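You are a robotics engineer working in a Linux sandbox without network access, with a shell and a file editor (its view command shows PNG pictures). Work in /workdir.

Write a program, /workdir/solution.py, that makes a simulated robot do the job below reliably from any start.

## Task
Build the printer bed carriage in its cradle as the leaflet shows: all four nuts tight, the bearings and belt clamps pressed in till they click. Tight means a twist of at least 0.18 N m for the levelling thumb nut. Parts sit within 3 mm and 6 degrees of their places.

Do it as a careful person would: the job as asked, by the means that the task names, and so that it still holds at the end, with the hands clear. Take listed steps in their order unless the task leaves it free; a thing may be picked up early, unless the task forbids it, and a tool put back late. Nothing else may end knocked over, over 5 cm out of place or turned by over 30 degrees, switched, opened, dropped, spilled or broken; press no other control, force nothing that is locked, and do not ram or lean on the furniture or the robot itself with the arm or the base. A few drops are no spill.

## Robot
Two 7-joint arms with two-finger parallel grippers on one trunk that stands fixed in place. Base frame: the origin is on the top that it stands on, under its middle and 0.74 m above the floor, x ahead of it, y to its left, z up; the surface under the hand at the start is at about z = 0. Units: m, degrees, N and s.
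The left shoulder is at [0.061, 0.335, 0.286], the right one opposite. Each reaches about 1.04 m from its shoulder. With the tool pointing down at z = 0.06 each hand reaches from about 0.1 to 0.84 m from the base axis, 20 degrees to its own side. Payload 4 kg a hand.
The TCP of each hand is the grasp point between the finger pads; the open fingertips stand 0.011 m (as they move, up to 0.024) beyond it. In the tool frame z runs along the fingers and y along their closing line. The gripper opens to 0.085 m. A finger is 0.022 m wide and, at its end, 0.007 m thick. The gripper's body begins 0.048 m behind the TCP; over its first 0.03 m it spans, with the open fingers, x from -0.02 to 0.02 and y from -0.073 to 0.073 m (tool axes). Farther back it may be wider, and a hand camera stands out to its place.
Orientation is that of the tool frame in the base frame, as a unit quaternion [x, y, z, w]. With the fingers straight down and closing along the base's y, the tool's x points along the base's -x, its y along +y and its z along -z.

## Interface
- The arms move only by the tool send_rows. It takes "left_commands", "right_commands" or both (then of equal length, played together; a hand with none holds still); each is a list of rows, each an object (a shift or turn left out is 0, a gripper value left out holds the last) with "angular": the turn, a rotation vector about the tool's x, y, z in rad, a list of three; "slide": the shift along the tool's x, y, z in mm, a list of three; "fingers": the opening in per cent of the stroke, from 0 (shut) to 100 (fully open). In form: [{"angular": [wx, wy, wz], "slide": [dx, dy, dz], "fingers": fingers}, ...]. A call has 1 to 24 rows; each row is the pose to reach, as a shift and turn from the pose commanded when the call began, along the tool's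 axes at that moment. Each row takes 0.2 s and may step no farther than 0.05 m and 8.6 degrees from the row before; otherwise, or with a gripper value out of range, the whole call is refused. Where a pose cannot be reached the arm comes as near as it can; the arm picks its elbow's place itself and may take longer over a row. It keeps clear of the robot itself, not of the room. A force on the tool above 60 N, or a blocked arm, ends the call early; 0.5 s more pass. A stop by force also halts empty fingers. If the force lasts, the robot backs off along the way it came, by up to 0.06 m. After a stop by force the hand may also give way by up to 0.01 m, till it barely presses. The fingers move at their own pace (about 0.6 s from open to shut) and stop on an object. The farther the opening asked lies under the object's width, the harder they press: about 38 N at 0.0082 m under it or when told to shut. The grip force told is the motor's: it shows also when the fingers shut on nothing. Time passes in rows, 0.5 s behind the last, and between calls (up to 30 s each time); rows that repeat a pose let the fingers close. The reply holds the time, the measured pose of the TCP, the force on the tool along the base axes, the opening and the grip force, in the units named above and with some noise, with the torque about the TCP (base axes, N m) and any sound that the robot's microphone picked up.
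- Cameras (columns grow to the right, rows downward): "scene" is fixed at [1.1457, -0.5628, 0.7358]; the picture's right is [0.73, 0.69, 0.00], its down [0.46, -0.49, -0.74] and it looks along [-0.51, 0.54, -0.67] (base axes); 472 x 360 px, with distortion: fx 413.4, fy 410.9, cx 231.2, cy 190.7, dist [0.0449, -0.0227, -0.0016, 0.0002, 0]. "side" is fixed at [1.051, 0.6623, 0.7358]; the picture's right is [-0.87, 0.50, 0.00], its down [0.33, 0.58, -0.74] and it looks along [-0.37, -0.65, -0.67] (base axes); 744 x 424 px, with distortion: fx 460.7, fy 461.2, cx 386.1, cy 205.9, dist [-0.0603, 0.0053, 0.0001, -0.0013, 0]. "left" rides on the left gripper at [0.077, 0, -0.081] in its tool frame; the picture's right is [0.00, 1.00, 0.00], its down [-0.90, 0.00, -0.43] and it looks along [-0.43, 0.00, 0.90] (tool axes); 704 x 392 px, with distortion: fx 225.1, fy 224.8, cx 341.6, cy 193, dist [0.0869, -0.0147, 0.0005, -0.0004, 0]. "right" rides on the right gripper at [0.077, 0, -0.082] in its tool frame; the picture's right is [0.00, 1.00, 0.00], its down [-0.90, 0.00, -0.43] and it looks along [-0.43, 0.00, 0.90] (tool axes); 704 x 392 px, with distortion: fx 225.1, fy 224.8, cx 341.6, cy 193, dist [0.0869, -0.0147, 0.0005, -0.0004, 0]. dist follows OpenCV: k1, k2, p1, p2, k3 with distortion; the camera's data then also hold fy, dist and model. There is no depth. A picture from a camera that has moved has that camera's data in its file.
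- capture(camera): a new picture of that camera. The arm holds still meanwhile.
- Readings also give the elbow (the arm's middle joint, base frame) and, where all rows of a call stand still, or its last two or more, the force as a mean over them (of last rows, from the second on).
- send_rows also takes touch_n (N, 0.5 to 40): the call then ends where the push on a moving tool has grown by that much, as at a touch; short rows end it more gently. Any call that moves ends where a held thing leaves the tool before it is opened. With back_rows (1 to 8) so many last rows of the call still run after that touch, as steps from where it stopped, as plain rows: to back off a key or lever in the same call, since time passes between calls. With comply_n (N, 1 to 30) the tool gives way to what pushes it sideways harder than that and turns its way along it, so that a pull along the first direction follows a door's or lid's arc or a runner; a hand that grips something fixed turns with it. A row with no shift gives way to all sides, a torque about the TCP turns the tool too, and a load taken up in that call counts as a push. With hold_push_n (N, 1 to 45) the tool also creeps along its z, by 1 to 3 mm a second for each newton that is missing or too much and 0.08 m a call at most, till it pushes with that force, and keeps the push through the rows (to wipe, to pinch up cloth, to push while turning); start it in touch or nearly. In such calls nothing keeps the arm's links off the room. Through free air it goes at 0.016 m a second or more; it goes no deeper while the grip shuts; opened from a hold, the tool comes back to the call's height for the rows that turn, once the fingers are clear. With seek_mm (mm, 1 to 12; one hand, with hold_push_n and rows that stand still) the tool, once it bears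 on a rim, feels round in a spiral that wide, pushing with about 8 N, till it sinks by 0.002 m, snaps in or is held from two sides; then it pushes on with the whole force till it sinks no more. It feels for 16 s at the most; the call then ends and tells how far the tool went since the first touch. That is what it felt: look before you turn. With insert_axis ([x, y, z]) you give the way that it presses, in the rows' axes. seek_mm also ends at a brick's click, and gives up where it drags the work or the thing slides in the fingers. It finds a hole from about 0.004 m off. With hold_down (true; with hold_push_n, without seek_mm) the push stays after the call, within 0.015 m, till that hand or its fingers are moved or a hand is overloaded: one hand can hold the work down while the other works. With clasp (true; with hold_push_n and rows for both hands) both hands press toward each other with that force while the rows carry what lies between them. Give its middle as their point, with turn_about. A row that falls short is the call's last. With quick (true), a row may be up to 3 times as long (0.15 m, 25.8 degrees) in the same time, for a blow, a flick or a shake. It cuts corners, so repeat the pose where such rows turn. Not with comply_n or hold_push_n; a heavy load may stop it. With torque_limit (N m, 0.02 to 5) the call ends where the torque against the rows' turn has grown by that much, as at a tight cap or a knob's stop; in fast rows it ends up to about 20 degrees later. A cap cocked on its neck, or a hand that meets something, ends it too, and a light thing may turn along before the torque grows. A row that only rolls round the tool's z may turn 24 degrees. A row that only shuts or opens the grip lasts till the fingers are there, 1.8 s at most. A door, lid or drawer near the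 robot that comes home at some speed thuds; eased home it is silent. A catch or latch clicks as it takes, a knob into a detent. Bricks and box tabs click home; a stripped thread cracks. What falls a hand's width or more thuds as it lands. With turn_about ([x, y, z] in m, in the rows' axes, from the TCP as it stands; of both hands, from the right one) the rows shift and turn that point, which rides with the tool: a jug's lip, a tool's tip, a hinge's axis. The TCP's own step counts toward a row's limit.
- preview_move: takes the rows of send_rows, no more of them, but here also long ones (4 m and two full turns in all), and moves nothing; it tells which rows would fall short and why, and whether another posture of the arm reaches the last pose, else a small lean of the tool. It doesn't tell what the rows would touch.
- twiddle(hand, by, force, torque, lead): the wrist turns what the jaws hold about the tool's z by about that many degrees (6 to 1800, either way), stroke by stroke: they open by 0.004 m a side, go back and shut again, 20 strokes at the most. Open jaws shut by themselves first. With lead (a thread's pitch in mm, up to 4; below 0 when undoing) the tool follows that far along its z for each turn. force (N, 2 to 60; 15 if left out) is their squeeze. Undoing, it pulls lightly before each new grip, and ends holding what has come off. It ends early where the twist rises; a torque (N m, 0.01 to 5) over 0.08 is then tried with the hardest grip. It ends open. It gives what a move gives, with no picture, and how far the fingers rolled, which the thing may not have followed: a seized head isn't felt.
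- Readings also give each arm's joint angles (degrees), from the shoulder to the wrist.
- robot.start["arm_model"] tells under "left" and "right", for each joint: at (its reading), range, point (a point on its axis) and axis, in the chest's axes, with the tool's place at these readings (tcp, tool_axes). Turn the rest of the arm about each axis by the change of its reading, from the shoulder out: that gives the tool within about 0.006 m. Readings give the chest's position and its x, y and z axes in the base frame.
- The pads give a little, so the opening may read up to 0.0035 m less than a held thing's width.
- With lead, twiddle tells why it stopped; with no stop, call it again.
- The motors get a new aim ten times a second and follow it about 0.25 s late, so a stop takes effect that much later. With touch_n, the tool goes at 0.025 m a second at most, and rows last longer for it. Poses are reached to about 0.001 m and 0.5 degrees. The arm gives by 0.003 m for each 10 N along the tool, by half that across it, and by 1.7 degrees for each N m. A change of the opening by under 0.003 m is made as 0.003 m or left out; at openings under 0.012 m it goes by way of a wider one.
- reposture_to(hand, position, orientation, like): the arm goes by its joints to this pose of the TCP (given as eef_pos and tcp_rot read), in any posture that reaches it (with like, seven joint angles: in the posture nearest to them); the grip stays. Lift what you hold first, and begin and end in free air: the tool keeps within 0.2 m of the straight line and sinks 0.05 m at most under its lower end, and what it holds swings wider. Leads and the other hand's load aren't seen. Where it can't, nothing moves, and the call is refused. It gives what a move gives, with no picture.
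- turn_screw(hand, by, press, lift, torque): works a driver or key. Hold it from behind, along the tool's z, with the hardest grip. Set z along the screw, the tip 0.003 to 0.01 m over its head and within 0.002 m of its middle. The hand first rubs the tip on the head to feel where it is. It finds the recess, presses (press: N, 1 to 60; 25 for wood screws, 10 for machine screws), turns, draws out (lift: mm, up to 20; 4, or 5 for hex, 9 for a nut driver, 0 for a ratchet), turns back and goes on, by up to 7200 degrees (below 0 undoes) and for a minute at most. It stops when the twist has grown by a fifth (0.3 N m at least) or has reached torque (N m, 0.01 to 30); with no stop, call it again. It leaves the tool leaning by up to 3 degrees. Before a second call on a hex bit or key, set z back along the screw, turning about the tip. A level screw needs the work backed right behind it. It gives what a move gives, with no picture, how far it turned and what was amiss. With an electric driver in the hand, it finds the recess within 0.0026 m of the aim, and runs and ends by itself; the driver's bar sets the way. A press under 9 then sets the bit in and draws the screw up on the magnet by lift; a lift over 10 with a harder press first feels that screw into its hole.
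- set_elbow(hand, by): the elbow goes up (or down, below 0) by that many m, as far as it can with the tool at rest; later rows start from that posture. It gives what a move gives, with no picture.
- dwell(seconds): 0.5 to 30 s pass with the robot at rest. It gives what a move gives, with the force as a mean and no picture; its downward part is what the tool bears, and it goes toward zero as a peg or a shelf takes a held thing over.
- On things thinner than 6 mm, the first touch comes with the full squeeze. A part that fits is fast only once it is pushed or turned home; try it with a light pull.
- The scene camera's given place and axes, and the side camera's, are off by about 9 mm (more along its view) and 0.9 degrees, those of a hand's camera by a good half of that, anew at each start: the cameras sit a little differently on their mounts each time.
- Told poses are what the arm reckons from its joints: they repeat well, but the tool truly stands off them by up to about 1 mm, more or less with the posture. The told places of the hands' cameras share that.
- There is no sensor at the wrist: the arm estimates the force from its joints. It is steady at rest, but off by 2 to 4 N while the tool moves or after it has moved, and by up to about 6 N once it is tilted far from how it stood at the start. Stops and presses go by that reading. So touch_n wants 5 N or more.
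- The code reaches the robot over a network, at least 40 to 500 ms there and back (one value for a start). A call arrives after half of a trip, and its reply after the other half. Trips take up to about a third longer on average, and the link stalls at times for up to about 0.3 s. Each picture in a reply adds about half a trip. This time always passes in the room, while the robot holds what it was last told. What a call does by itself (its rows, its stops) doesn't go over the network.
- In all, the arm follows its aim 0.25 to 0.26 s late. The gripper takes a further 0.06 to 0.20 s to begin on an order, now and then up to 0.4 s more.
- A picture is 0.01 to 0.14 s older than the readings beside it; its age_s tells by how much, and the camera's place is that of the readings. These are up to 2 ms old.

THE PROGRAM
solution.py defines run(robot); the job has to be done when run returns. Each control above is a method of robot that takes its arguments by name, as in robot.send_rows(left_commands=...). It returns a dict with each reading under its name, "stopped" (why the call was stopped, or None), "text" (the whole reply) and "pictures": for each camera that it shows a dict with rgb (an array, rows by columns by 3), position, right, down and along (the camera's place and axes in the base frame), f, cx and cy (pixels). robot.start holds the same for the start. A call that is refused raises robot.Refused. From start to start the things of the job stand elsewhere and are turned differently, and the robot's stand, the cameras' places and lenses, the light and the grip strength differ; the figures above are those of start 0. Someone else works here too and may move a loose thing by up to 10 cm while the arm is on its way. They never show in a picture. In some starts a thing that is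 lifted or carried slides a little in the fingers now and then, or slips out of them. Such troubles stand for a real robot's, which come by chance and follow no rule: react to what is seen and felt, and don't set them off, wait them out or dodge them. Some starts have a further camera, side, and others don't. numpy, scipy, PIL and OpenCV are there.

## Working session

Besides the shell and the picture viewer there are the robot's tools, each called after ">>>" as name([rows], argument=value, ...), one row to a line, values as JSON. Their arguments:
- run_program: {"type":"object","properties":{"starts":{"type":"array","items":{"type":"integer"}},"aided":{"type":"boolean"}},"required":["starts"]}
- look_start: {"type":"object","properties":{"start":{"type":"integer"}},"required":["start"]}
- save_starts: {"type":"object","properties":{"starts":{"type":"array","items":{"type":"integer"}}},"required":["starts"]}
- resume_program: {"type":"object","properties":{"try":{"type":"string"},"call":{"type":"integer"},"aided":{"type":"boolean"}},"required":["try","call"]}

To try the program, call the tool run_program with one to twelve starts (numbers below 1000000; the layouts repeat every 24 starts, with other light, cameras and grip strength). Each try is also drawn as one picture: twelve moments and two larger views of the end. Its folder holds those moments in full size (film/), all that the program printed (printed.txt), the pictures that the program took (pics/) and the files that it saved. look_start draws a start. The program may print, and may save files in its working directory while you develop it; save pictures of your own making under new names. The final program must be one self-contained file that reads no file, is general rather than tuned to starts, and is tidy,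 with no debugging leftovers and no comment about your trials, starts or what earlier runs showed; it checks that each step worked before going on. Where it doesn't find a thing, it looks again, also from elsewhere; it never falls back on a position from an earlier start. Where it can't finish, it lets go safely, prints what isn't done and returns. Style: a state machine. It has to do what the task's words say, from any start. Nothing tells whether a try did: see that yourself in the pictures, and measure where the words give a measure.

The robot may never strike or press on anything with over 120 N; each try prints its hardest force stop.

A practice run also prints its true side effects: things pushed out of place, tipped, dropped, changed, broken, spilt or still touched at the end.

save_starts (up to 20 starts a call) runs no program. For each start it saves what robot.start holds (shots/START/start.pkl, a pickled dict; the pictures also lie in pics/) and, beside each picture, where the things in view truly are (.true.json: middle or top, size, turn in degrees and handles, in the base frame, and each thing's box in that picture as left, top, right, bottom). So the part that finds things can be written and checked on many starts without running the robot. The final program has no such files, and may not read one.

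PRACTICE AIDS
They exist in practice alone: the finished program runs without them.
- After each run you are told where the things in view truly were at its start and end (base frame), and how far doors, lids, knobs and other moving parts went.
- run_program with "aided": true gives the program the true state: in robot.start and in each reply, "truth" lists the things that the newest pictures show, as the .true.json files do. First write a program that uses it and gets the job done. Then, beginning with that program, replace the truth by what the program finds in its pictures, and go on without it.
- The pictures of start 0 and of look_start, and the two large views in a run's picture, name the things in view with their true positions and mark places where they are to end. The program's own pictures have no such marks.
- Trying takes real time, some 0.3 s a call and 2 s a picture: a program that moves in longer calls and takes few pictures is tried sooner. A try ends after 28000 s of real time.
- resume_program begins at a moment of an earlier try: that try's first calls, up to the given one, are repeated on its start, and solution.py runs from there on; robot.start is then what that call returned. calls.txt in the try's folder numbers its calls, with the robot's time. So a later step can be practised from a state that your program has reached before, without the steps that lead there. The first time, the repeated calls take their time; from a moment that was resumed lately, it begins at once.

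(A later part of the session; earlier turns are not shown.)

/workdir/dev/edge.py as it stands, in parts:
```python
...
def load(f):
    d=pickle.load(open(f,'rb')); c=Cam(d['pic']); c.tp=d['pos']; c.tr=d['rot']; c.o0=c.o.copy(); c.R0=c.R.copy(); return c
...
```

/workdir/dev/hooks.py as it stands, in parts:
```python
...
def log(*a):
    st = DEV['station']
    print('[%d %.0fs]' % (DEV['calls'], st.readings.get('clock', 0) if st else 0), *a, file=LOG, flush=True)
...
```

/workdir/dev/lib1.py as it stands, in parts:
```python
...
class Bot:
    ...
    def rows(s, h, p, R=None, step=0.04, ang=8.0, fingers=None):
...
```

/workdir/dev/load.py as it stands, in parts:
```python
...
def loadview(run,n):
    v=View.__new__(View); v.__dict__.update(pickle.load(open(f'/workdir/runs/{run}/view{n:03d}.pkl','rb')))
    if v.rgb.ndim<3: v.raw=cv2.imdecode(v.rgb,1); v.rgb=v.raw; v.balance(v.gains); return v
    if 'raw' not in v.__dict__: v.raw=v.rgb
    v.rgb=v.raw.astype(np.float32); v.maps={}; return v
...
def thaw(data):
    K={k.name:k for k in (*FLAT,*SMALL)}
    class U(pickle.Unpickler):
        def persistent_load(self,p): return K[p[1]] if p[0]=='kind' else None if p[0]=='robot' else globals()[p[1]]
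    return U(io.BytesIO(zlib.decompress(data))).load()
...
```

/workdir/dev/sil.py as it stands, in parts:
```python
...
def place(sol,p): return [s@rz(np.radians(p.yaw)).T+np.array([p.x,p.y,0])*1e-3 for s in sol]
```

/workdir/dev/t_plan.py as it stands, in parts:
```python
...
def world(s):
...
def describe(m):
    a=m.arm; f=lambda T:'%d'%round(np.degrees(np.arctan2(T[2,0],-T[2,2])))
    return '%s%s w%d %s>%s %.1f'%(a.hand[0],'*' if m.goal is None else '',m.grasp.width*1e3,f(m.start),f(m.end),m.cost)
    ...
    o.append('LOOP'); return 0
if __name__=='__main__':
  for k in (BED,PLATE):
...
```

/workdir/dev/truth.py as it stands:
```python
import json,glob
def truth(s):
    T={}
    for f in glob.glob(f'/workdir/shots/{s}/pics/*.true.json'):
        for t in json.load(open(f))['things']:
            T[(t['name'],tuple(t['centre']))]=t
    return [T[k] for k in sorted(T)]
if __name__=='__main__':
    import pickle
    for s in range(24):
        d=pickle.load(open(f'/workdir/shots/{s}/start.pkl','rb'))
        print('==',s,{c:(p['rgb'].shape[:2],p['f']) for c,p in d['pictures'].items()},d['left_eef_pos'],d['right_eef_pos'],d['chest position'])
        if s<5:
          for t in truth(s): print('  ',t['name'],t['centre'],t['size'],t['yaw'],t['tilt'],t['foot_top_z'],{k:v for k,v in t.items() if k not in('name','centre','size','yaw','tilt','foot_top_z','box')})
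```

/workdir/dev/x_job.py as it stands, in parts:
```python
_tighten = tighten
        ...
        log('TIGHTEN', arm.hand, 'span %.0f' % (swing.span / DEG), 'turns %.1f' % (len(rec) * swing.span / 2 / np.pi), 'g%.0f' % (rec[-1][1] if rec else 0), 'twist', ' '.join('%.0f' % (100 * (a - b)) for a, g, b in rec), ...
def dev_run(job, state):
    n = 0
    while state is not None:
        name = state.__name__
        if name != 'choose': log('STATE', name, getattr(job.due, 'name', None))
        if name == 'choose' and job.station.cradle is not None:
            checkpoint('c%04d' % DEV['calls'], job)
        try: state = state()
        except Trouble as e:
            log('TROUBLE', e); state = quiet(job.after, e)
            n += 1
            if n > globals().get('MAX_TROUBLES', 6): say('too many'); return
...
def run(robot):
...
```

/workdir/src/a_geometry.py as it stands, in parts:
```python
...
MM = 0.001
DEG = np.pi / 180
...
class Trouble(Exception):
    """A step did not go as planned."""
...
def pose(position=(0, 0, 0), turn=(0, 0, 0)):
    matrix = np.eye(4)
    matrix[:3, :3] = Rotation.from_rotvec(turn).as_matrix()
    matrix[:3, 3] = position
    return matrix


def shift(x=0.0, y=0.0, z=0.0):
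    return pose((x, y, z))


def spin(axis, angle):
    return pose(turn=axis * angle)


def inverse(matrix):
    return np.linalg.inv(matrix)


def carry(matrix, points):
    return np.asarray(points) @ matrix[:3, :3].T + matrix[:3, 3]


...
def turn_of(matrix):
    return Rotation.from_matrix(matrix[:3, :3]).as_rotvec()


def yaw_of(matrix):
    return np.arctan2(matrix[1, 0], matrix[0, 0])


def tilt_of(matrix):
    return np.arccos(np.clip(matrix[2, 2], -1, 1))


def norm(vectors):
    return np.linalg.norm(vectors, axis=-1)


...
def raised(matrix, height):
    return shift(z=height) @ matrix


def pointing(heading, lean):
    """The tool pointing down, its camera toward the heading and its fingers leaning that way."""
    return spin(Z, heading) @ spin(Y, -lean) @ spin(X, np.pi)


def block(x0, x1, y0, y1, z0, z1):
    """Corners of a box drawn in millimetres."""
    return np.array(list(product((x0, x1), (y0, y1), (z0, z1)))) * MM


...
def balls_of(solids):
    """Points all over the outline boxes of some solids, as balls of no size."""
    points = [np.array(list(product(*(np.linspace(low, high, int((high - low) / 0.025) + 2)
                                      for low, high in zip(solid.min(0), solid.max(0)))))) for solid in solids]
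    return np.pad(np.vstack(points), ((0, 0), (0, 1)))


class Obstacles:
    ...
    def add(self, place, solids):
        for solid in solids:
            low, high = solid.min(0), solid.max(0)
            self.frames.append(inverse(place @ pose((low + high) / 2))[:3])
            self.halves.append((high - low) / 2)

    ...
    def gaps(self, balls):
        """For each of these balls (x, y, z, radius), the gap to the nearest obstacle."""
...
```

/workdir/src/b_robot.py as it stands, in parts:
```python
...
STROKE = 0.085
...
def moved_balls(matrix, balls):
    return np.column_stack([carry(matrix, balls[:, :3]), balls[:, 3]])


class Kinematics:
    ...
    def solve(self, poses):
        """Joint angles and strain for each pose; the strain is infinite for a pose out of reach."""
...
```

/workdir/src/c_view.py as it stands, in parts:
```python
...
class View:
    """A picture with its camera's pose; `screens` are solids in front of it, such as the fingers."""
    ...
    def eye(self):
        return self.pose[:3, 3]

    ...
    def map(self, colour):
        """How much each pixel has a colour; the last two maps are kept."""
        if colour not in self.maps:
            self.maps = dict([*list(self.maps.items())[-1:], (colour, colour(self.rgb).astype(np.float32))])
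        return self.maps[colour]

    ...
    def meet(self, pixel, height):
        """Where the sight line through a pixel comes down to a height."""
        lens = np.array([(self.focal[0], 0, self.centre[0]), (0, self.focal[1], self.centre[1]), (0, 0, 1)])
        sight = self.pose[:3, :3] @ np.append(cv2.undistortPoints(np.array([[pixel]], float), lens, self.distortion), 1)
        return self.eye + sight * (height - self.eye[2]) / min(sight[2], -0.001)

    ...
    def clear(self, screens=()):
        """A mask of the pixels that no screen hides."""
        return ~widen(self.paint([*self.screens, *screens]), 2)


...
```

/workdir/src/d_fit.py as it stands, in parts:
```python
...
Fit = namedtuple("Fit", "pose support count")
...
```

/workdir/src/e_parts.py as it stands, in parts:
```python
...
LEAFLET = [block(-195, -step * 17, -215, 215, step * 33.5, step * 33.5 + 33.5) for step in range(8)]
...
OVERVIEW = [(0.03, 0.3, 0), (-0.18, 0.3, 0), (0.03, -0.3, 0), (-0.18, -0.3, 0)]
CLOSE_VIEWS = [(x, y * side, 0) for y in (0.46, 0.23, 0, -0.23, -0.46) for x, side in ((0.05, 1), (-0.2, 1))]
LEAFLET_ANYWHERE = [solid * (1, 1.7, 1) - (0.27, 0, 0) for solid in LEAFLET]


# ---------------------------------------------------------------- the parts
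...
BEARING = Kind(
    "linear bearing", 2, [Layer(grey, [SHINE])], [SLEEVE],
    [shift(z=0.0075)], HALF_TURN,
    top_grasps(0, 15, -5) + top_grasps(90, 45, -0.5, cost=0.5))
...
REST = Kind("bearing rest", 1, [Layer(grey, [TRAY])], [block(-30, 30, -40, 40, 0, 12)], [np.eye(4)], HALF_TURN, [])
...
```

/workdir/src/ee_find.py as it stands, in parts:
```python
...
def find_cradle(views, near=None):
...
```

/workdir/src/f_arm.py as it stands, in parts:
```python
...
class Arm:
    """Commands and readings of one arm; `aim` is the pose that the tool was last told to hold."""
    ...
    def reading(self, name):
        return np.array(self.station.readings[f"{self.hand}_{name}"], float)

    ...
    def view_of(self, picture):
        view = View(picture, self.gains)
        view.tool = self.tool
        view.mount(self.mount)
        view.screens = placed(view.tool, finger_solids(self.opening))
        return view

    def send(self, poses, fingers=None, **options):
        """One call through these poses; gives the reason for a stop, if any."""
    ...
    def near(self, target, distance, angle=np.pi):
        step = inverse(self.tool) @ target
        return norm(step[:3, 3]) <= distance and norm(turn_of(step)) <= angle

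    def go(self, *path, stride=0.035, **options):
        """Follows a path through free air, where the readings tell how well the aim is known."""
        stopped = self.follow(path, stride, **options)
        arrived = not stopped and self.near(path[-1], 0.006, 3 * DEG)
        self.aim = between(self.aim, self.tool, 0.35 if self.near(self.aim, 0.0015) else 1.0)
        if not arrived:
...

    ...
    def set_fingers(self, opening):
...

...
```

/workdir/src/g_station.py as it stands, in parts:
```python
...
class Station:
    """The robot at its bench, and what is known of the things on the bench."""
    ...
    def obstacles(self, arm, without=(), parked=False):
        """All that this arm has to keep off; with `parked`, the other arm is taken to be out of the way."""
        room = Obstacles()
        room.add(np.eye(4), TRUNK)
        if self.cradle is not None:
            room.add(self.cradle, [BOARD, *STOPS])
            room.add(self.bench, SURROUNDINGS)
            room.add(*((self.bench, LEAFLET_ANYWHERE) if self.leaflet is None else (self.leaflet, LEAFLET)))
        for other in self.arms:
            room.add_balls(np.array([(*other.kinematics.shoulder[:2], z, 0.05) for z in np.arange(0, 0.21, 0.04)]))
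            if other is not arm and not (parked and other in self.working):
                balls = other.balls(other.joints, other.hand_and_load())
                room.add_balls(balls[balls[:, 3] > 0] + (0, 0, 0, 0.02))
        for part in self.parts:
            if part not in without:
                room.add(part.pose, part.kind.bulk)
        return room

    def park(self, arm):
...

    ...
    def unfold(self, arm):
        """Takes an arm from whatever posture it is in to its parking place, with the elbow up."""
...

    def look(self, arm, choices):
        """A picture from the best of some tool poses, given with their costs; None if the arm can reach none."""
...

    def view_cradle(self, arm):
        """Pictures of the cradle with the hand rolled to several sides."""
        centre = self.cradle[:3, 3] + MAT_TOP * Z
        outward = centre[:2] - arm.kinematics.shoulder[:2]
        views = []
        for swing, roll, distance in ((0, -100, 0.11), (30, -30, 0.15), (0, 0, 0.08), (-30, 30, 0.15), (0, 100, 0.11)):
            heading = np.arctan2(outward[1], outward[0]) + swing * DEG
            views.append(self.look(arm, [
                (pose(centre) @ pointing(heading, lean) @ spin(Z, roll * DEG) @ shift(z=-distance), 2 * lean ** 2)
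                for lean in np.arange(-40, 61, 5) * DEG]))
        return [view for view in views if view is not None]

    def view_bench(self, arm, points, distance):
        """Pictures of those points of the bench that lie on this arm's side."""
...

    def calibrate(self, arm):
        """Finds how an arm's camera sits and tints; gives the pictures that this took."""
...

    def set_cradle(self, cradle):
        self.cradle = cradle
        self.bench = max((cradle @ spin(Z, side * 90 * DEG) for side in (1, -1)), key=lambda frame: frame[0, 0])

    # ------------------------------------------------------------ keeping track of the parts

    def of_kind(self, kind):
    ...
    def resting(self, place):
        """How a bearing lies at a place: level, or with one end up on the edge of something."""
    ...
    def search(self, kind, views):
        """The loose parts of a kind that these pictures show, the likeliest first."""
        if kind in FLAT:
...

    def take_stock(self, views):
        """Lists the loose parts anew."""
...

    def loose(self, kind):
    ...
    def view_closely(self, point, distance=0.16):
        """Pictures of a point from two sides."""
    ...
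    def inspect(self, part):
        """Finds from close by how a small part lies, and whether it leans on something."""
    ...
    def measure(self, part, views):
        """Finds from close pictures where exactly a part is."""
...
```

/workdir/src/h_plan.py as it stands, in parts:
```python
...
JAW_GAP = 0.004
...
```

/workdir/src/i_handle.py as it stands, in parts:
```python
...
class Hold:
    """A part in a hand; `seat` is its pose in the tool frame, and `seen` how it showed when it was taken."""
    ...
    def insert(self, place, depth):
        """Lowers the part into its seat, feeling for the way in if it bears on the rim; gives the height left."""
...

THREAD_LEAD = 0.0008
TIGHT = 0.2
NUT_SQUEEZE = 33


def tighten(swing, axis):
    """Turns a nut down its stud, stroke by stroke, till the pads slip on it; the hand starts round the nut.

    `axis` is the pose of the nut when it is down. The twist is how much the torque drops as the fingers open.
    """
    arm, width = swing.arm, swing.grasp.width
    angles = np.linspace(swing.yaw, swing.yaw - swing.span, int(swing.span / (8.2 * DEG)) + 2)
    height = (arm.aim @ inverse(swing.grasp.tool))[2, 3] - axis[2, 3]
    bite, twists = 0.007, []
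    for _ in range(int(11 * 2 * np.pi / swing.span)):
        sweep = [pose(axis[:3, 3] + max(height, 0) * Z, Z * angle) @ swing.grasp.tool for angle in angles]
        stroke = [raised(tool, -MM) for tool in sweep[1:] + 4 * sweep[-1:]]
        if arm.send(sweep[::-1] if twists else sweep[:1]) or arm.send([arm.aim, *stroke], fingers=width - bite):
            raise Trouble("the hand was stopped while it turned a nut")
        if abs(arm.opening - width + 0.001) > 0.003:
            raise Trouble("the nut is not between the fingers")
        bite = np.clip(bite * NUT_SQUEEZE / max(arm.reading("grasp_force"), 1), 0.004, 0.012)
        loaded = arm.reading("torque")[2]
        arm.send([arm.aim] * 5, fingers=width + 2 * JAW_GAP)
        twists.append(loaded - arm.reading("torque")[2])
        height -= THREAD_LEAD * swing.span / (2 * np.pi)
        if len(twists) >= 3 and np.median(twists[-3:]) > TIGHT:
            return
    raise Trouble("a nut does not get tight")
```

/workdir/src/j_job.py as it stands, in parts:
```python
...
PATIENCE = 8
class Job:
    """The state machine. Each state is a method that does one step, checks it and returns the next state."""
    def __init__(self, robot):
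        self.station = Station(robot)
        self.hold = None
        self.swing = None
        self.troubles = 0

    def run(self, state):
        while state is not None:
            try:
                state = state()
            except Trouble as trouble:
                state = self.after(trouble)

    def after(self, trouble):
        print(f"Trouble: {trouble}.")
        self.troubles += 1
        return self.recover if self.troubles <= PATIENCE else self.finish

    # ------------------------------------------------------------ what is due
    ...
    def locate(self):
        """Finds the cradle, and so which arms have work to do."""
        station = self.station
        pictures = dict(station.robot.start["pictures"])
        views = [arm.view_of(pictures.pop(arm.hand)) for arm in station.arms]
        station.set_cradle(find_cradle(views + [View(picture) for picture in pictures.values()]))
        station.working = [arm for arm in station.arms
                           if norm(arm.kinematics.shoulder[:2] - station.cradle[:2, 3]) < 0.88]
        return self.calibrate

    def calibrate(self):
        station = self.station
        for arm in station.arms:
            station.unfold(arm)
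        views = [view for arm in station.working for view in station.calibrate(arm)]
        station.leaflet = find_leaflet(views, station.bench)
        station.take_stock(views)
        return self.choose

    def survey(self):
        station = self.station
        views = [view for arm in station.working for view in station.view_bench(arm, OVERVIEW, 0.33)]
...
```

```bash
cd /workdir; grep -e STROKE -e heard -e TROUBLE -e TRUE runs/022_start5/log.txt | sed 's/^\[[0-9]* [0-9]*s\] STROKE //' | cut -c1-135 | awk '!/^[0-9]+ turned/ || $5>5.0'
```

```text
20 turned 90 total 5.25 g28 w30.1 free0 0.03 loaded 0.33 free 0.38 diff -0.05  
21 turned 90 total 5.50 g27 w30.1 free0 0.04 loaded 0.29 free 0.08 diff 0.21  
22 turned 90 total 5.75 g28 w30.1 free0 0.08 loaded 0.15 free 0.09 diff 0.06  
[356 701s] TRUE ([0.802, -0.116, 0.044], 72.0, 0)
23 turned 16 total 5.79 g28 w30.1 free0 0.19 loaded 0.19 free 0.21 diff -0.02 (16.0, [0.803, -0.116, 0.044]) 
24 turned 16 total 5.84 g28 w30.8 free0 0.20 loaded 0.14 free 0.07 diff 0.07 (17.0, [0.802, -0.115, 0.044]) 
25 turned 16 total 5.88 g28 w30.8 free0 0.06 loaded 0.17 free -0.01 diff 0.18 (16.0, [0.802, -0.116, 0.044]) 
26 turned 16 total 5.93 g28 w30.4 free0 0.05 loaded 0.18 free -0.03 diff 0.21 (15.0, [0.803, -0.116, 0.043]) 
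27 turned 16 total 5.97 g28 w30.4 free0 0.00 loaded 0.10 free 0.18 diff -0.08 (16.0, [0.803, -0.115, 0.043]) 
28 turned 16 total 6.02 g28 w30.8 free0 0.08 loaded 0.25 free 0.20 diff 0.05 (16.0, [0.803, -0.115, 0.043]) 
29 turned 16 total 6.06 g28 w30.4 free0 0.00 loaded 0.34 free 0.11 diff 0.23 (14.0, [0.803, -0.115, 0.043]) 
30 turned 16 total 6.11 g28 w30.4 free0 0.03 loaded 0.38 free 0.27 diff 0.11 (14.0, [0.803, -0.115, 0.043]) 
31 turned 16 total 6.15 g28 w30.4 free0 0.01 loaded 0.33 free 0.14 diff 0.19 (1.0, [0.802, -0.116, 0.043]) 
32 turned 16 total 6.19 g28 w30.4 free0 0.01 loaded 0.35 free 0.07 diff 0.28 (1.0, [0.802, -0.116, 0.043]) 
33 turned 16 total 6.24 g28 w30.4 free0 0.10 loaded 0.32 free 0.07 diff 0.25 (1.0, [0.802, -0.116, 0.043]) 
34 turned 16 total 6.28 g27 w30.4 free0 0.20 loaded 0.34 free 0.17 diff 0.17 (1.0, [0.802, -0.116, 0.043]) 
35 turned 16 total 6.33 g28 w30.1 free0 0.03 loaded 0.37 free 0.15 diff 0.22 (1.0, [0.802, -0.116, 0.043]) 
36 turned 16 total 6.37 g28 w30.1 free0 0.20 loaded 0.37 free 0.18 diff 0.19 (0.0, [0.802, -0.116, 0.043]) 
37 turned 16 total 6.42 g27 w30.1 free0 0.02 loaded 0.18 free 0.03 diff 0.15 (0.0, [0.802, -0.116, 0.043]) 
38 turned 16 total 6.46 g28 w30.1 free0 0.01 loaded 0.32 free 0.03 diff 0.29 (0.0, [0.802, -0.116, 0.043]) 
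39 turned 16 total 6.51 g28 w30.1 free0 0.05 loaded 0.27 free 0.10 diff 0.17 (1.0, [0.802, -0.116, 0.043]) 
40 turned 16 total 6.55 g28 w30.4 free0 -0.09 loaded 0.31 free 0.21 diff 0.10 (0.0, [0.802, -0.116, 0.043]) 
41 turned 16 total 6.59 g28 w30.4 free0 0.05 loaded 0.13 free 0.28 diff -0.15 (0.0, [0.802, -0.116, 0.043]) 
42 turned 16 total 6.64 g28 w30.4 free0 0.08 loaded 0.27 free 0.03 diff 0.24 (0.0, [0.802, -0.116, 0.043]) 
43 turned 90 total 6.89 g27 w30.4 free0 0.04 loaded 0.39 free 0.31 diff 0.08 (8.0, [0.802, -0.116, 0.043]) 
44 turned 90 total 7.14 g28 w30.4 free0 0.21 loaded 0.33 free 0.01 diff 0.32 (1.0, [0.802, -0.116, 0.043]) 
45 turned 90 total 7.39 g28 w30.4 free0 0.12 loaded 0.20 free 0.39 diff -0.19 (1.0, [0.802, -0.116, 0.043]) 
46 turned 90 total 7.64 g28 w30.4 free0 0.11 loaded 0.36 free 0.20 diff 0.16 (1.0, [0.802, -0.116, 0.043]) 
15 turned 120 total 5.33 g28 w30.4 free0 0.09 loaded 0.23 free 0.25 diff -0.02  
16 turned 120 total 5.67 g27 w30.8 free0 0.10 loaded 0.14 free 0.13 diff 0.01  
[535 1037s] TRUE ([0.677, 0.055, 0.044], 39.0, 0)
17 turned 16 total 5.71 g28 w30.4 free0 0.12 loaded 0.26 free 0.24 diff 0.02 (16.0, [0.677, 0.055, 0.044]) 
18 turned 16 total 5.76 g28 w30.8 free0 0.13 loaded 0.11 free 0.08 diff 0.03 (16.0, [0.677, 0.055, 0.044]) 
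19 turned 16 total 5.80 g28 w30.4 free0 0.21 loaded 0.11 free 0.11 diff 0.00 (17.0, [0.677, 0.055, 0.044]) 
20 turned 16 total 5.84 g28 w30.4 free0 0.05 loaded 0.05 free 0.10 diff -0.05 (16.0, [0.677, 0.055, 0.044]) 
21 turned 16 total 5.89 g28 w30.8 free0 0.20 loaded 0.21 free 0.14 diff 0.07 (16.0, [0.677, 0.055, 0.044]) 
22 turned 16 total 5.93 g28 w30.8 free0 0.20 loaded 0.17 free 0.11 diff 0.06 (16.0, [0.677, 0.055, 0.043]) 
23 turned 16 total 5.98 g28 w30.4 free0 0.20 loaded 0.30 free 0.33 diff -0.03 (16.0, [0.677, 0.056, 0.043]) 
24 turned 16 total 6.02 g28 w30.4 free0 0.16 loaded 0.18 free 0.15 diff 0.03 (16.0, [0.678, 0.055, 0.043]) 
25 turned 16 total 6.07 g28 w30.8 free0 0.28 loaded 0.42 free 0.18 diff 0.24 (15.0, [0.678, 0.056, 0.043]) 
26 turned 16 total 6.11 g28 w30.4 free0 0.09 loaded 0.53 free 0.26 diff 0.27 (9.0, [0.678, 0.056, 0.043]) 
27 turned 16 total 6.16 g28 w30.4 free0 0.13 loaded 0.35 free 0.27 diff 0.08 (0.0, [0.678, 0.056, 0.043]) 
28 turned 16 total 6.20 g28 w30.4 free0 0.09 loaded 0.44 free 0.19 diff 0.25 (0.0, [0.678, 0.056, 0.043]) 
29 turned 16 total 6.24 g27 w30.4 free0 0.23 loaded 0.42 free 0.16 diff 0.26 (1.0, [0.678, 0.056, 0.043]) 
30 turned 16 total 6.29 g28 w30.4 free0 0.04 loaded 0.51 free 0.19 diff 0.32 (0.0, [0.678, 0.056, 0.043]) 
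31 turned 16 total 6.33 g28 w30.4 free0 0.19 loaded 0.32 free 0.20 diff 0.12 (0.0, [0.678, 0.056, 0.043]) 
32 turned 16 total 6.38 g28 w30.4 free0 0.19 loaded 0.44 free 0.15 diff 0.29 (1.0, [0.678, 0.056, 0.043]) 
33 turned 16 total 6.42 g28 w30.1 free0 0.09 loaded 0.41 free 0.08 diff 0.33 (0.0, [0.678, 0.056, 0.043]) 
34 turned 16 total 6.47 g28 w30.1 free0 0.16 loaded 0.39 free 0.27 diff 0.12 (0.0, [0.678, 0.056, 0.043]) 
35 turned 16 total 6.51 g28 w30.1 free0 0.16 loaded 0.40 free 0.28 diff 0.12 (1.0, [0.678, 0.056, 0.043]) 
36 turned 16 total 6.56 g28 w30.1 free0 0.15 loaded 0.38 free 0.15 diff 0.23 (0.0, [0.678, 0.056, 0.043]) 
37 turned 120 total 6.89 g28 w30.4 free0 0.08 loaded 0.29 free 0.15 diff 0.14 (11.0, [0.678, 0.056, 0.043]) 
38 turned 120 total 7.22 g28 w30.4 free0 0.18 loaded 0.41 free 0.11 diff 0.30 (1.0, [0.678, 0.055, 0.043]) 
39 turned 120 total 7.56 g28 w30.4 free0 0.11 loaded 0.42 free 0.09 diff 0.33 (1.0, [0.677, 0.055, 0.043]) 
40 turned 120 total 7.89 g28 w30.1 free0 0.19 loaded 0.45 free 0.29 diff 0.16 (1.0, [0.678, 0.056, 0.043]) 
```

```bash
cd /workdir
python3 - <<'E'
def sub(f,a,b,n=1):
    s=open(f).read(); assert s.count(a)>=1,(f,a); open(f,'w').write(s.replace(a,b) if n==0 else s.replace(a,b,n))
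s=open('src/i_handle.py').read()
i=s.index('THREAD_LEAD = ')
s=s[:i]+'''THREAD_LEAD = 0.0008
SEATED_TWIST = 0.11


def stroke(swing, place, span):
    """Swings the open hand back round a nut, grips it with all its force, turns it and lets go.

    Gives the twist that was left at the end: how much the torque dropped as the fingers opened.
    """
    arm, grasp = swing.arm, swing.grasp

    def arc(first, last, press):
        return [pose(place[:3, 3] - press * Z, Z * (swing.yaw - angle)) @ grasp.tool
                for angle in np.linspace(first, last, int(abs(last - first) / (8.2 * DEG)) + 2)[1:]]

    turned = -yaw_of(spin(Z, -swing.yaw) @ arm.aim @ inverse(grasp.tool))
    if arm.send(arc(turned, 0, 0)) or arm.send([arm.aim, *arc(0, span, MM)], fingers=0.0):
        raise Trouble("the hand was stopped while it turned a nut")
    if abs(arm.opening - grasp.width + 0.001) > 0.003:
        raise Trouble("the nut is not between the fingers")
    loaded = arm.reading("torque")[2]
    arm.set_fingers(grasp.width + 2 * JAW_GAP)
    return loaded - arm.reading("torque")[2]


def tighten(swing, place):
    """Turns a nut down its stud to a place and on till the pads slip, which takes more twist than the job asks.

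    One reading of the twist is too noisy to tell a seated nut from a free one, so several short strokes are taken.
    """
    height = (swing.arm.aim @ inverse(swing.grasp.tool))[2, 3] - place[2, 3]
    for turns in (7, 2, 2):
        for _ in range(round(turns * 2 * np.pi / swing.span)):
            stroke(swing, raised(place, height), swing.span)
            height = max(height - THREAD_LEAD * swing.span / (2 * np.pi), 0.0)
        if np.mean([stroke(swing, place, 16 * DEG) for _ in range(8)]) > SEATED_TWIST:
            return
    raise Trouble("a nut does not get tight")
'''
open('src/i_handle.py','w').write(s)
s=open('dev/x_job.py').read()
i=s.index('def dev_run')
s='''_tighten = tighten; _stroke = stroke; REC = []
def stroke(swing, place, span):
    t = _stroke(swing, place, span); REC.append((span, t)); return t
def tighten(swing, axis):
    REC.clear()
    try: _tighten(swing, axis)
    finally:
        short = [t for s, t in REC if s < 0.5]
        log('TIGHTEN', swing.arm.hand, 'span %.0f' % (swing.span / DEG), 'turns %.1f' % (sum(s for s, t in REC if s > 0.5) / 2 / np.pi), 'twist', ' '.join('%.0f%s' % (100 * t, 's' if s < 0.5 else '') for s, t in REC), 'mean %.0f' % (100 * np.mean(short[-8:] or [0])), '|')
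'''+s[i:]
open('dev/x_job.py','w').write(s)
E
cat > dev/t_sim.py <<'E'
"""kinematic dry run of the whole job: planning and routing only"""
from t_plan import *
import copy, contextlib, io, traceback
class Fake:
    class Refused(Exception): pass
    def __init__(s,start): s.start=start; s.st=None; s.time=0; s.held=None
    def put(s,arm,T,width=None):
        j,strain=arm.kinematics.solve(T); h=arm.hand
        r={f'{h}_eef_pos':T[:3,3],f'{h}_tcp_rot':Rotation.from_matrix(T[:3,:3]).as_quat(),'stopped':None,'heard':None}
        if np.isfinite(strain[0]): r[f'{h}_joint angles']=np.degrees(j[0])
        return r
    def send_rows(s,left_commands=None,right_commands=None,**k):
        arm=s.st.arms[0 if left_commands else 1]; rows=left_commands or right_commands; assert 1<=len(rows)<=24
        prev=np.eye(4)
        for r in rows:
            T=pose(np.array(r['slide'])*MM,r['angular']); d=inverse(prev)@T; prev=T
            assert norm(d[:3,3])<=0.05 and norm(turn_of(d))<=8.6*DEG,('step',d)
        s.time+=0.2*len(rows)+1
        T=arm.aim@T
        if k.get('touch_n',0)>20: T=arm.aim
        r=s.put(arm,T); f=rows[-1].get('fingers')
        if k.get('touch_n',0)>20: r['heard']='snap'
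        if f is not None:
            w=f/100*STROKE; hold=JOB.hold
            if w==0 and hold is not None: r[f'{arm.hand}_width']=hold.grasp.width-0.0005; r[f'{arm.hand}_grasp_force']=38; r[f'{arm.hand}_torque']=[0,0,.3]
            else: r[f'{arm.hand}_width']=w; r[f'{arm.hand}_grasp_force']=0; r[f'{arm.hand}_torque']=[0,0,0]
        return r
    def reposture_to(s,hand,position,orientation,like):
        s.time+=4; return s.put(s.st.arms[hand=='right'],pose(position,Rotation.from_quat(orientation).as_rotvec()))
    def dwell(s,seconds): s.time+=seconds; return {'stopped':None}
class V:
    def __init__(s,tool): s.tool=tool
Arm.capture=lambda self: V(self.tool)
Station.measure=lambda self,part,views: None
def _inspect(self,part):
    self.view_closely(part.middle)
    if part.kind is BEARING: part.pose=self.resting(part.pose)
Station.inspect=_inspect
Hold.sight=lambda self,view: Fit(self.seen,1.0,10)
def _cal(self,arm):
    assert len(self.view_cradle(arm))>=3; self.view_bench(arm,OVERVIEW,0.33); arm.cradle=self.cradle; return []
Station.calibrate=_cal
def _stock(self,views):
    if not self.parts: self.parts=TRUE_PARTS
Station.take_stock=_stock
def find_leaflet(views,bench): return TRUE_LEAFLET
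import load
load.find_leaflet=find_leaflet
_pm=load.plan_move
def pm(station,part,*a):
    m=_pm(station,part,*a); OUT.append(part.kind.name.split()[-1][:2]+':'+describe(m)); return m
load.plan_move=pm
def jitter(st,rng):
    """the co-worker moves some loose things"""
    for p in st.parts:
        if p.kind is REST or rng.random()>0.3: continue
        for _ in range(50):
            a=rng.uniform(0,6.28); d=rng.uniform(0.03,0.1); T=shift(d*np.cos(a),d*np.sin(a))@p.pose@inverse(p.kind.rests[0])@spin(Z,rng.uniform(-.5,.5))@p.kind.rests[0]
            if p.kind is BEARING: T[2,3]=0.0075
            room=st.obstacles(None,[p],parked=True); B=moved_balls(T,balls_of(p.kind.bulk)); c=carry(inverse(st.bench),B[:,:3])
            if room.gaps(B).min()>0.02 and c[:,0].max()<0.16 and abs(c[:,1]).max()<0.6: p.pose=T; break
def dry(s,seed=None):
    global JOB,TRUE_PARTS,TRUE_LEAFLET,OUT
    w=world(s); OUT=[]
    if seed is not None: jitter(w,np.random.default_rng(seed*100+s))
    TRUE_PARTS,TRUE_LEAFLET=w.parts,w.leaflet
    robot=Fake(w.robot.start); JOB=job=Job(robot); robot.st=st=job.station
    st.set_cradle(w.cradle); st.working=[a for a in st.arms if norm(a.kinematics.shoulder[:2]-st.cradle[:2,3])<0.88]
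    f=io.StringIO(); t=time.time()
    with contextlib.redirect_stdout(f):
        try: job.run(job.calibrate)
        except Exception: print(traceback.format_exc()[-600:])
    print(s,'moves',len(OUT),'t %.0f cpu %.0f'%(robot.time,time.time()-t),f.getvalue().replace('\n',' ')[:500],flush=True)
    if VERBOSE: print('   ',' | '.join(OUT))
VERBOSE='-v' in sys.argv
if __name__=='__main__':
    args=[a for a in sys.argv[1:] if a!='-v']; seed=None
    if args and args[0].startswith('j'): seed=int(args.pop(0)[1:])
    for s in (map(int,args) if args else range(24)): dry(s,seed)
E
cd dev && timeout 560 python3 t_sim.py -v 0 7 22
```

```text
0 moves 17 t 1836 cpu 11 The bed carriage is built. 
    be:r w31 15>15 1.5 | sp:r w12 0>0 1.4 | sp:l w12 0>0 1.4 | sp:r w12 15>15 1.5 | sp:l w12 7>7 1.4 | pl:l w67 7>7 1.4 | nu:r w31 22>22 1.6 | nu:l w31 0>0 1.4 | nu:l w31 15>15 1.6 | nu:l w31 0>0 1.4 | be:l w15 0>0 1.4 | be:l w15 30>30 1.9 | cl:r* w18 -40>50 4.3 | cl:l w18 8>7 1.4 | cl:l* w18 22>22 5.5 | cl:r* w18 -45>45 3.8 | cl:l w18 7>7 1.4
7 moves 21 t 1743 cpu 9 The bed carriage is built. 
    be:r w45 0>0 2.4 | be:r w31 -7>-7 1.5 | sp:r w12 -22>-22 1.6 | sp:r w12 -7>-7 1.4 | sp:r w12 -7>-7 1.4 | sp:r w12 -15>-15 1.6 | pl:r w67 -15>-15 1.5 | nu:r* w31 -38>-38 3.6 | nu:r w31 0>0 1.4 | nu:r* w31 -38>-38 3.8 | nu:r w31 -22>-22 1.6 | nu:r w31 -7>-7 2.5 | nu:r w31 -7>-7 2.0 | be:r w15 -7>-7 1.4 | be:r w15 -7>-7 1.4 | cl:r* w20 -30>-30 7.0 | cl:r* w18 60>-30 3.9 | cl:r w16 -7>-7 1.4 | cl:r* w20 -30>-30 6.8 | cl:r* w18 60>-30 3.9 | cl:r w16 -7>-7 1.4
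22 moves 17 t 1820 cpu 11 The bed carriage is built. 
    be:r w31 0>0 1.4 | sp:r w12 0>0 1.4 | sp:l w12 0>0 1.4 | sp:r w12 7>7 1.4 | sp:r w12 22>22 1.7 | pl:l w67 0>0 1.4 | nu:r w31 7>7 1.4 | nu:l w31 0>0 1.9 | nu:l w31 7>7 1.4 | nu:l w31 0>0 1.4 | be:l w15 11>0 1.4 | be:r w15 -15>-15 1.6 | cl:r* w18 0>0 4.9 | cl:l* w18 60>-30 3.5 | cl:r w16 0>0 1.4 | cl:l* w18 -45>45 3.8 | cl:r w16 7>7 1.4
```

```bash
cd /workdir/dev && (timeout 570 python3 t_sim.py > /tmp/d0.txt & timeout 570 python3 t_sim.py j1 > /tmp/d1.txt; wait); cat /tmp/d0.txt /tmp/d1.txt | cut -c1-330
```

```text
0 moves 17 t 1836 cpu 12 The bed carriage is built. 
1 moves 18 t 1945 cpu 11 The bed carriage is built. 
2 moves 17 t 1769 cpu 11 The bed carriage is built. 
3 moves 19 t 1891 cpu 13 The bed carriage is built. 
4 moves 18 t 1894 cpu 12 The bed carriage is built. 
5 moves 18 t 1911 cpu 12 The bed carriage is built. 
6 moves 18 t 1875 cpu 12 The bed carriage is built. 
7 moves 21 t 1743 cpu 9 The bed carriage is built. 
8 moves 17 t 1792 cpu 12 The bed carriage is built. 
9 moves 19 t 1935 cpu 12 The bed carriage is built. 
10 moves 18 t 1963 cpu 12 The bed carriage is built. 
11 moves 18 t 1836 cpu 13 The bed carriage is built. 
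12 moves 19 t 1871 cpu 12 The bed carriage is built. 
13 moves 18 t 1801 cpu 11 The bed carriage is built. 
14 moves 18 t 1823 cpu 11 The bed carriage is built. 
15 moves 19 t 1918 cpu 12 The bed carriage is built. 
16 moves 19 t 1842 cpu 13 The bed carriage is built. 
17 moves 17 t 1776 cpu 12 The bed carriage is built. 
18 moves 17 t 1903 cpu 12 The bed carriage is built. 
19 moves 18 t 1836 cpu 12 The bed carriage is built. 
20 moves 18 t 1811 cpu 13 The bed carriage is built. 
21 moves 19 t 1927 cpu 14 The bed carriage is built. 
22 moves 17 t 1820 cpu 12 The bed carriage is built. 
23 moves 18 t 1747 cpu 13 The bed carriage is built. 
0 moves 17 t 1836 cpu 12 The bed carriage is built. 
1 moves 17 t 1868 cpu 10 The bed carriage is built. 
2 moves 17 t 1770 cpu 11 The bed carriage is built. 
3 moves 18 t 1872 cpu 12 The bed carriage is built. 
4 moves 18 t 1891 cpu 12 The bed carriage is built. 
5 moves 18 t 1913 cpu 12 The bed carriage is built. 
6 moves 18 t 1867 cpu 12 The bed carriage is built. 
7 moves 20 t 1715 cpu 10 The bed carriage is built. 
8 moves 17 t 1801 cpu 13 The bed carriage is built. 
9 moves 19 t 1937 cpu 13 The bed carriage is built. 
10 moves 18 t 1963 cpu 12 The bed carriage is built. 
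11 moves 18 t 1844 cpu 13 The bed carriage is built. 
12 moves 18 t 1837 cpu 12 The bed carriage is built. 
13 moves 18 t 1830 cpu 11 The bed carriage is built. 
14 moves 19 t 1858 cpu 11 The bed carriage is built. 
15 moves 19 t 1914 cpu 12 The bed carriage is built. 
16 moves 19 t 1837 cpu 13 The bed carriage is built. 
17 moves 17 t 1779 cpu 11 The bed carriage is built. 
18 moves 17 t 1900 cpu 12 The bed carriage is built. 
19 moves 17 t 1799 cpu 11 The bed carriage is built. 
20 moves 18 t 1817 cpu 13 The bed carriage is built. 
21 moves 18 t 1865 cpu 13 The bed carriage is built. 
22 moves 17 t 1825 cpu 12 The bed carriage is built. 
23 moves 17 t 1734 cpu 12 The bed carriage is built. 
```

```bash
cd /workdir && free -m | head -2; df -h . | tail -1; du -sh runs; grep -n -e view -e measure -e STATE runs/020_start6/log.txt | sed -n 18,40p | cut -c1-200; grep -B3 'measure failed' runs/020_start[1238]/log.txt runs/020_start7/log.txt | grep -e view -e failed | cut -c1-120
```

```text
               total        used        free      shared  buff/cache   available
Mem:            3984         319        3514          13         380        3665
/dev/vda        252G  2.8G   79G   4% /
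1.3G	runs
52:[62 141s] view 15 left
56:[67 156s] view 16 left
57:[67 156s] measure linear bearing sup 0.62 n 80 moved (0.7 0.5 5.3 | 11.6 -4.7 -2.3) mid [679.43  35.42  22.78] yaw 65.9 truth ([0.679, 0.035, 0.018], -116.0, 0)
65:[75 179s] view 17 right
66:[75 179s] measure failed the linear bearing is not where it should be
68:[75 179s] STATE recover heated bed
71:[77 182s] STATE survey heated bed
77:[84 201s] view 18 left
79:[87 206s] view 19 left
83:[92 219s] view 20 right
85:[95 224s] view 21 right
88:[95 224s] STATE clear_cradle heated bed
94:[102 246s] view 22 left
98:[107 260s] view 23 left
99:[107 260s] measure linear bearing sup 0.62 n 81 moved (-0.3 -1.1 10.6 | -17.0 9.9 2.1) mid [678.31  33.87  28.07] yaw 61.9 truth ([0.679, 0.035, 0.018], -116.0, 0)
103:[111 266s] view 24 left
104:[111 266s] measure linear bearing sup 0.57 n 34 moved (2.3 3.9 0.0 | 0.0 -0.0 -0.6) mid [680.59  37.79  28.07] yaw 61.3 truth ([0.679, 0.035, 0.018], -116.0, 0)
110:[115 272s] STATE recover heated bed
113:[117 276s] STATE survey heated bed
116:[121 283s] view 25 left
118:[124 288s] view 26 left
122:[129 301s] view 27 right
124:[132 306s] view 28 right
runs/020_start1/log.txt-[271 466s] view 45 right
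runs/020_start1/log.txt:[271 466s] measure failed the thumb nut is not where it should be
runs/020_start2/log.txt-[667 1702s] view 63 left
runs/020_start2/log.txt:[667 1702s] measure failed the linear bearing is not where it should be
runs/020_start3/log.txt-[136 254s] view 26 right
runs/020_start3/log.txt:[136 254s] measure failed the levelling spring is not where it should be
runs/020_start8/log.txt-[207 354s] view 35 left
runs/020_start8/log.txt:[207 354s] measure failed the carriage plate is not where it should be
runs/020_start7/log.txt-[160 336s] view 28 right
runs/020_start7/log.txt:[160 336s] measure failed the levelling spring is not where it should be
```

```bash
cd /workdir/dev && cat > t_insp.py <<'E'
from load import *
import re
def tr(v,name,near):
    t=min([t for t in v.truth if name in t['name']],key=lambda t:norm(np.array(t['centre'])[:2]-near[:2])); return np.array(t['centre']),t['yaw']
for run in sorted(glob.glob('/workdir/runs/020_*')):
    run=run.split('/')[-1]; L=open(f'/workdir/runs/{run}/log.txt').read().split('\n'); seen=[]; done=0
    for l in L:
        m=re.search(r'view (\d+) ',l)
        if m: seen.append(int(m.group(1)))
        if 'measure linear' in l or 'measure failed the linear' in l:
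            if len(seen)>=2 and done<4:
                done+=1
                vs=[loadview(run,n) for n in seen[-2:]]; st=thaw(vs[-1].state)
                mid=np.mean([v.meet(v.centre-[0,22],0.01) for v in vs],0)
                part=min(st.loose(BEARING),key=lambda p:norm(p.middle-mid))
                st.view_closely=lambda p: vs
                c,y=tr(vs[-1],'linear',part.middle)
                try: st.inspect(part); o='err %s yaw %.1f tilt %.0f'%(((part.middle-c)*1e3).round(1),(yaw_of(part.pose)/DEG-y+90)%180-90,tilt_of(part.pose)/DEG)
                except Trouble as e: o=str(e)
                print(run,seen[-2:],'z%.0f'%(c[2]*1e3),o,end=' ')
                try:
                    v=loadview(run,seen[-1]+1); f=st.measure(part,[v]); print('| next sup %.2f err %s yaw %.1f'%(f.support,((part.middle-c)*1e3).round(1),(yaw_of(part.pose)/DEG-y+90)%180-90))
                except Trouble as e: print('| next',e)
        if 'measure' in l or 'STOCK' in l or 'sight' in l: seen=[]
E
python3 t_insp.py
```

```text
020_start1 [15, 16] z18 err [-0.6 -0.  -0.5] yaw -1.5 tilt 0 | next sup 0.59 err [-0.6 -0.1 -0.5] yaw 0.2
020_start1 [69, 70] z8 err [-0.1 -0.1 -0.5] yaw -0.2 tilt 0 | next sup 0.63 err [-0.2  0.8 -0.5] yaw -1.2
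020_start1 [74, 75] z8 err [-0.3 -0.5 -0.5] yaw 0.0 tilt 0 | next the linear bearing is not where it should be
020_start1 [80, 81] z8 err [-0.6 -0.5 -0.5] yaw 0.1 tilt 0 | next the linear bearing is not where it should be
020_start2 [61, 62] z8 err [-0.2 -1.2 -0.5] yaw 0.3 tilt 0 | next sup 0.57 err [-0.8  0.5 -0.5] yaw 0.2
020_start2 [68, 69] z8 err [-0.9 -0.7 -0.5] yaw 0.2 tilt 0 | next sup 0.57 err [-2.  -0.9 -0.5] yaw 0.6
020_start2 [73, 74] z8 err [-0.  -1.2 -0.5] yaw 0.4 tilt 0 | next sup 0.57 err [-0.3 -1.2 -0.5] yaw 0.8
020_start4 [58, 59] z8 err [-0.2 -0.4 -0.5] yaw -1.1 tilt 0 | next the linear bearing is not where it should be
020_start4 [64, 65] z8 err [ 0.8 -0.1 -0.5] yaw 0.1 tilt 0 | next sup 0.28 err [ 4.2 -3.4 -0.5] yaw -5.9
020_start4 [70, 71] z8 err [-0.3 -0.3 -0.5] yaw 0.5 tilt 0 | next the linear bearing is not where it should be
020_start4 [76, 77] z8 err [ 0.8 -0.1 -0.5] yaw 0.4 tilt 0 | next sup 0.58 err [ 4.   4.2 -0.5] yaw 1.1
020_start5 [15, 16] z18 err [-1.3 -0.6 -0.5] yaw 0.6 tilt 0 | next sup 0.98 err [-1.5 -0.1 -0.5] yaw 0.1
020_start5 [74, 75] z8 err [-0.9  0.7 -0.5] yaw 0.4 tilt 0 | next sup 0.90 err [-1.5  1.1 -0.5] yaw 0.2
020_start5 [79, 80] z8 err [-0.6 -0.6 -0.5] yaw -0.7 tilt 0 | next sup 0.82 err [-0.2 -2.6 -0.5] yaw -0.1
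020_start5 [85, 86] z8 err [-0.5 -0.8 -0.5] yaw -0.8 tilt 0 | next sup 0.69 err [ 0.9 -2.5 -0.5] yaw 0.5
020_start6 [15, 16] z18 err [ 0.6 -0.4 -0.5] yaw 0.9 tilt 0 | next sup 0.48 err [-0.7 -1.3 -0.5] yaw -1.2
020_start6 [22, 23] z18 err [-0.2 -0.1 -0.5] yaw -4.1 tilt 0 | next sup 0.65 err [ 0.5 -0.2 -0.5] yaw -2.5
020_start6 [29, 30] z18 err [ 0.1  0.2 -0.5] yaw -0.9 tilt 0 | next sup 0.52 err [-1.5 -0.4 -0.5] yaw 0.4
020_start6 [36, 37] z18 err [ 0.7  0.1 -0.5] yaw 0.7 tilt 0 | next sup 0.96 err [ 0.   0.6 -0.5] yaw -0.8
020_start7 [10, 11] z17 err [1.3 0.4 0.5] yaw 0.4 tilt 0 | next sup 0.71 err [1.1 0.3 0.5] yaw 1.5
020_start8 [65, 66] z8 err [ 0.5 -0.3 -0.5] yaw 0.4 tilt 0 | next sup 0.96 err [-0.7  0.8 -0.5] yaw 0.4
020_start8 [70, 71] z8 err [ 0.  -0.9 -0.5] yaw -0.4 tilt 0 | next sup 0.94 err [-1.3  0.8 -0.5] yaw 0.3
```

```bash
cd /workdir && python3 - <<'E'
def sub(f,a,b,n=1):
    s=open(f).read(); assert s.count(a)>=1,(f,a); open(f,'w').write(s.replace(a,b) if n==0 else s.replace(a,b,n))
sub('src/j_job.py','''            except Trouble as trouble:
                state = self.after(trouble)

    def after(self, trouble):
        print(f"Trouble: {trouble}.")
        self.troubles += 1
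        return self.recover if self.troubles <= PATIENCE else self.finish
''','''            except (Trouble, ValueError, cv2.error) as trouble:
                state = self.after(trouble)

    def after(self, trouble):
        print(f"Trouble: {trouble}.")
        self.troubles += 1
        if self.troubles > PATIENCE:
            return self.finish
        return self.recover if self.calibrated else self.locate_again
''')
sub('src/j_job.py','''        self.hold = None
        self.swing = None
        self.troubles = 0
''','''        self.calibrated = False
        self.hold = None
        self.swing = None
        self.troubles = 0
''')
sub('src/j_job.py','''        """Finds the cradle, and so which arms have work to do."""
        station = self.station
        pictures = dict(station.robot.start["pictures"])
        views = [arm.view_of(pictures.pop(arm.hand)) for arm in station.arms]
        station.set_cradle(find_cradle(views + [View(picture) for picture in pictures.values()]))
        station.working = [arm for arm in station.arms
                           if norm(arm.kinematics.shoulder[:2] - station.cradle[:2, 3]) < 0.88]
        return self.calibrate
''','''        station = self.station
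        pictures = dict(station.robot.start["pictures"])
        views = [arm.view_of(pictures.pop(arm.hand)) for arm in station.arms]
        station.set_cradle(find_cradle(views + [View(picture) for picture in pictures.values()]))
        return self.calibrate

    def locate_again(self):
        """Looks for the cradle with each hand in turn, from high up."""
        station = self.station
        station.cradle = None
        for arm in station.arms:
            station.unfold(arm)
        station.set_cradle(find_cradle([view for arm in station.arms for view in station.view_round(arm)]))
        return self.calibrate
''')
sub('src/j_job.py','''        station.take_stock(views)
        return self.choose

    def survey''','''        station.take_stock(views)
        self.calibrated, self.troubles = True, 0
        return self.choose

    def survey''')
sub('src/g_station.py','''    def set_cradle(self, cradle):
        self.cradle = cradle
''','''    def set_cradle(self, cradle):
        """Takes the cradle to be here; that also tells which arms have work to do."""
        self.cradle = cradle
        self.working = self.working or [arm for arm in self.arms
                                        if norm(arm.kinematics.shoulder[:2] - cradle[:2, 3]) < 0.88]
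''')
sub('src/g_station.py','''        if self.cradle is not None:
            room.add(self.cradle''','''        if self.cradle is None:
            room.add(np.eye(4), [UNKNOWN_BENCH])
        else:
            room.add(self.cradle''')
sub('src/e_parts.py','''LEAFLET_ANYWHERE = [solid * (1, 1.7, 1) - (0.27, 0, 0) for solid in LEAFLET]
''','''LEAFLET_ANYWHERE = [solid * (1, 1.7, 1) - (0.27, 0, 0) for solid in LEAFLET]
UNKNOWN_BENCH = block(-1500, 1500, -1500, 1500, 0, 270)
''')
sub('src/g_station.py','''    def view_cradle(self, arm):''','''    def view_round(self, arm):
        """Pictures of all that lies within an arm's reach."""
        base = shift(*arm.kinematics.shoulder[:2])
        side = np.sign(base[1, 3])
        views = [self.look(arm, [(base @ spin(Z, side * heading * DEG) @ shift(reach, 0, 0.38) @ pointing(0, 25 * DEG),
                                  -reach) for reach in (0.3, 0.4, 0.5)]) for heading in (80, 20, -30)]
        self.park(arm)
        return [view for view in views if view is not None]

    def view_cradle(self, arm):''')
E
sed -n '/def set_cradle/,/bench = /p' src/g_station.py
```

```text
    def set_cradle(self, cradle):
        """Takes the cradle to be here; that also tells which arms have work to do."""
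        self.cradle = cradle
        self.working = self.working or [arm for arm in self.arms
                                        if norm(arm.kinematics.shoulder[:2] - cradle[:2, 3]) < 0.88]
        self.bench = max((cradle @ spin(Z, side * 90 * DEG) for side in (1, -1)), key=lambda frame: frame[0, 0])
```

```bash
cd /workdir && python3 - <<'E'
def sub(f,a,b,n=1):
    s=open(f).read(); assert s.count(a)>=1,(f,a); open(f,'w').write(s.replace(a,b) if n==0 else s.replace(a,b,n))
sub('src/g_station.py','''        """Takes the cradle to be here; that also tells which arms have work to do."""
        self.cradle = cradle
        self.working = self.working or [arm for arm in self.arms
                                        if norm(arm.kinematics.shoulder[:2] - cradle[:2, 3]) < 0.88]
''','''        self.cradle = cradle
''')
sub('src/j_job.py','''    def calibrate(self):
        station = self.station
''','''    def calibrate(self):
        """Readies the arms that reach the cradle, and finds the parts."""
        station = self.station
        station.working = [arm for arm in station.arms
                           if norm(arm.kinematics.shoulder[:2] - station.cradle[:2, 3]) < 0.88]
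''')
E
cat > dev/x_loc.py <<'E'
def prepare(job):
    if int(job.station.readings['left_eef_pos'][0] * 1e4) % 3 == 0: return job.locate_again
E
cd dev && cat > /tmp/t.py <<'E'
import sys; sys.path.insert(0,'/workdir/dev'); sys.argv=sys.argv[:1]
from t_sim import *
import t_sim
for s in range(24):
    w=world(s); robot=Fake(w.robot.start); job=t_sim.JOB=Job(robot); robot.st=st=job.station
    try:
        for arm in st.arms: st.unfold(arm)
        print(s,[len(st.view_round(a)) for a in st.arms],int(w.robot.start['left_eef_pos'][0]*1e4)%3==0,end='; ')
    except Trouble as e: print(s,e,end='; ')
E
python3 /tmp/t.py; python3 t_sim.py 7 9
```

```text
0 the right arm has no room to unfold; 1 the right arm has no room to unfold; 2 the left arm has no room to unfold; 3 the right arm has no room to unfold; 4 [3, 3] False; 5 [3, 3] False; 6 the left arm has no room to unfold; 7 [3, 3] False; 8 the right arm has no room to unfold; 9 the left arm has no room to unfold; 10 the right arm has no room to unfold; 11 [3, 3] False; 12 the left arm has no room to unfold; 13 [3, 3] False; 14 the right arm has no room to unfold; 15 the right arm has no room to unfold; 16 the right arm has no room to unfold; 17 the right arm has no room to unfold; 18 the right arm has no room to unfold; 19 the right arm has no room to unfold; 20 [3, 3] False; 21 [3, 3] True; 22 the right arm has no room to unfold; 23 [3, 3] False; 7 moves 21 t 1743 cpu 10 The bed carriage is built. 
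9 moves 19 t 1935 cpu 15 The bed carriage is built. 
```

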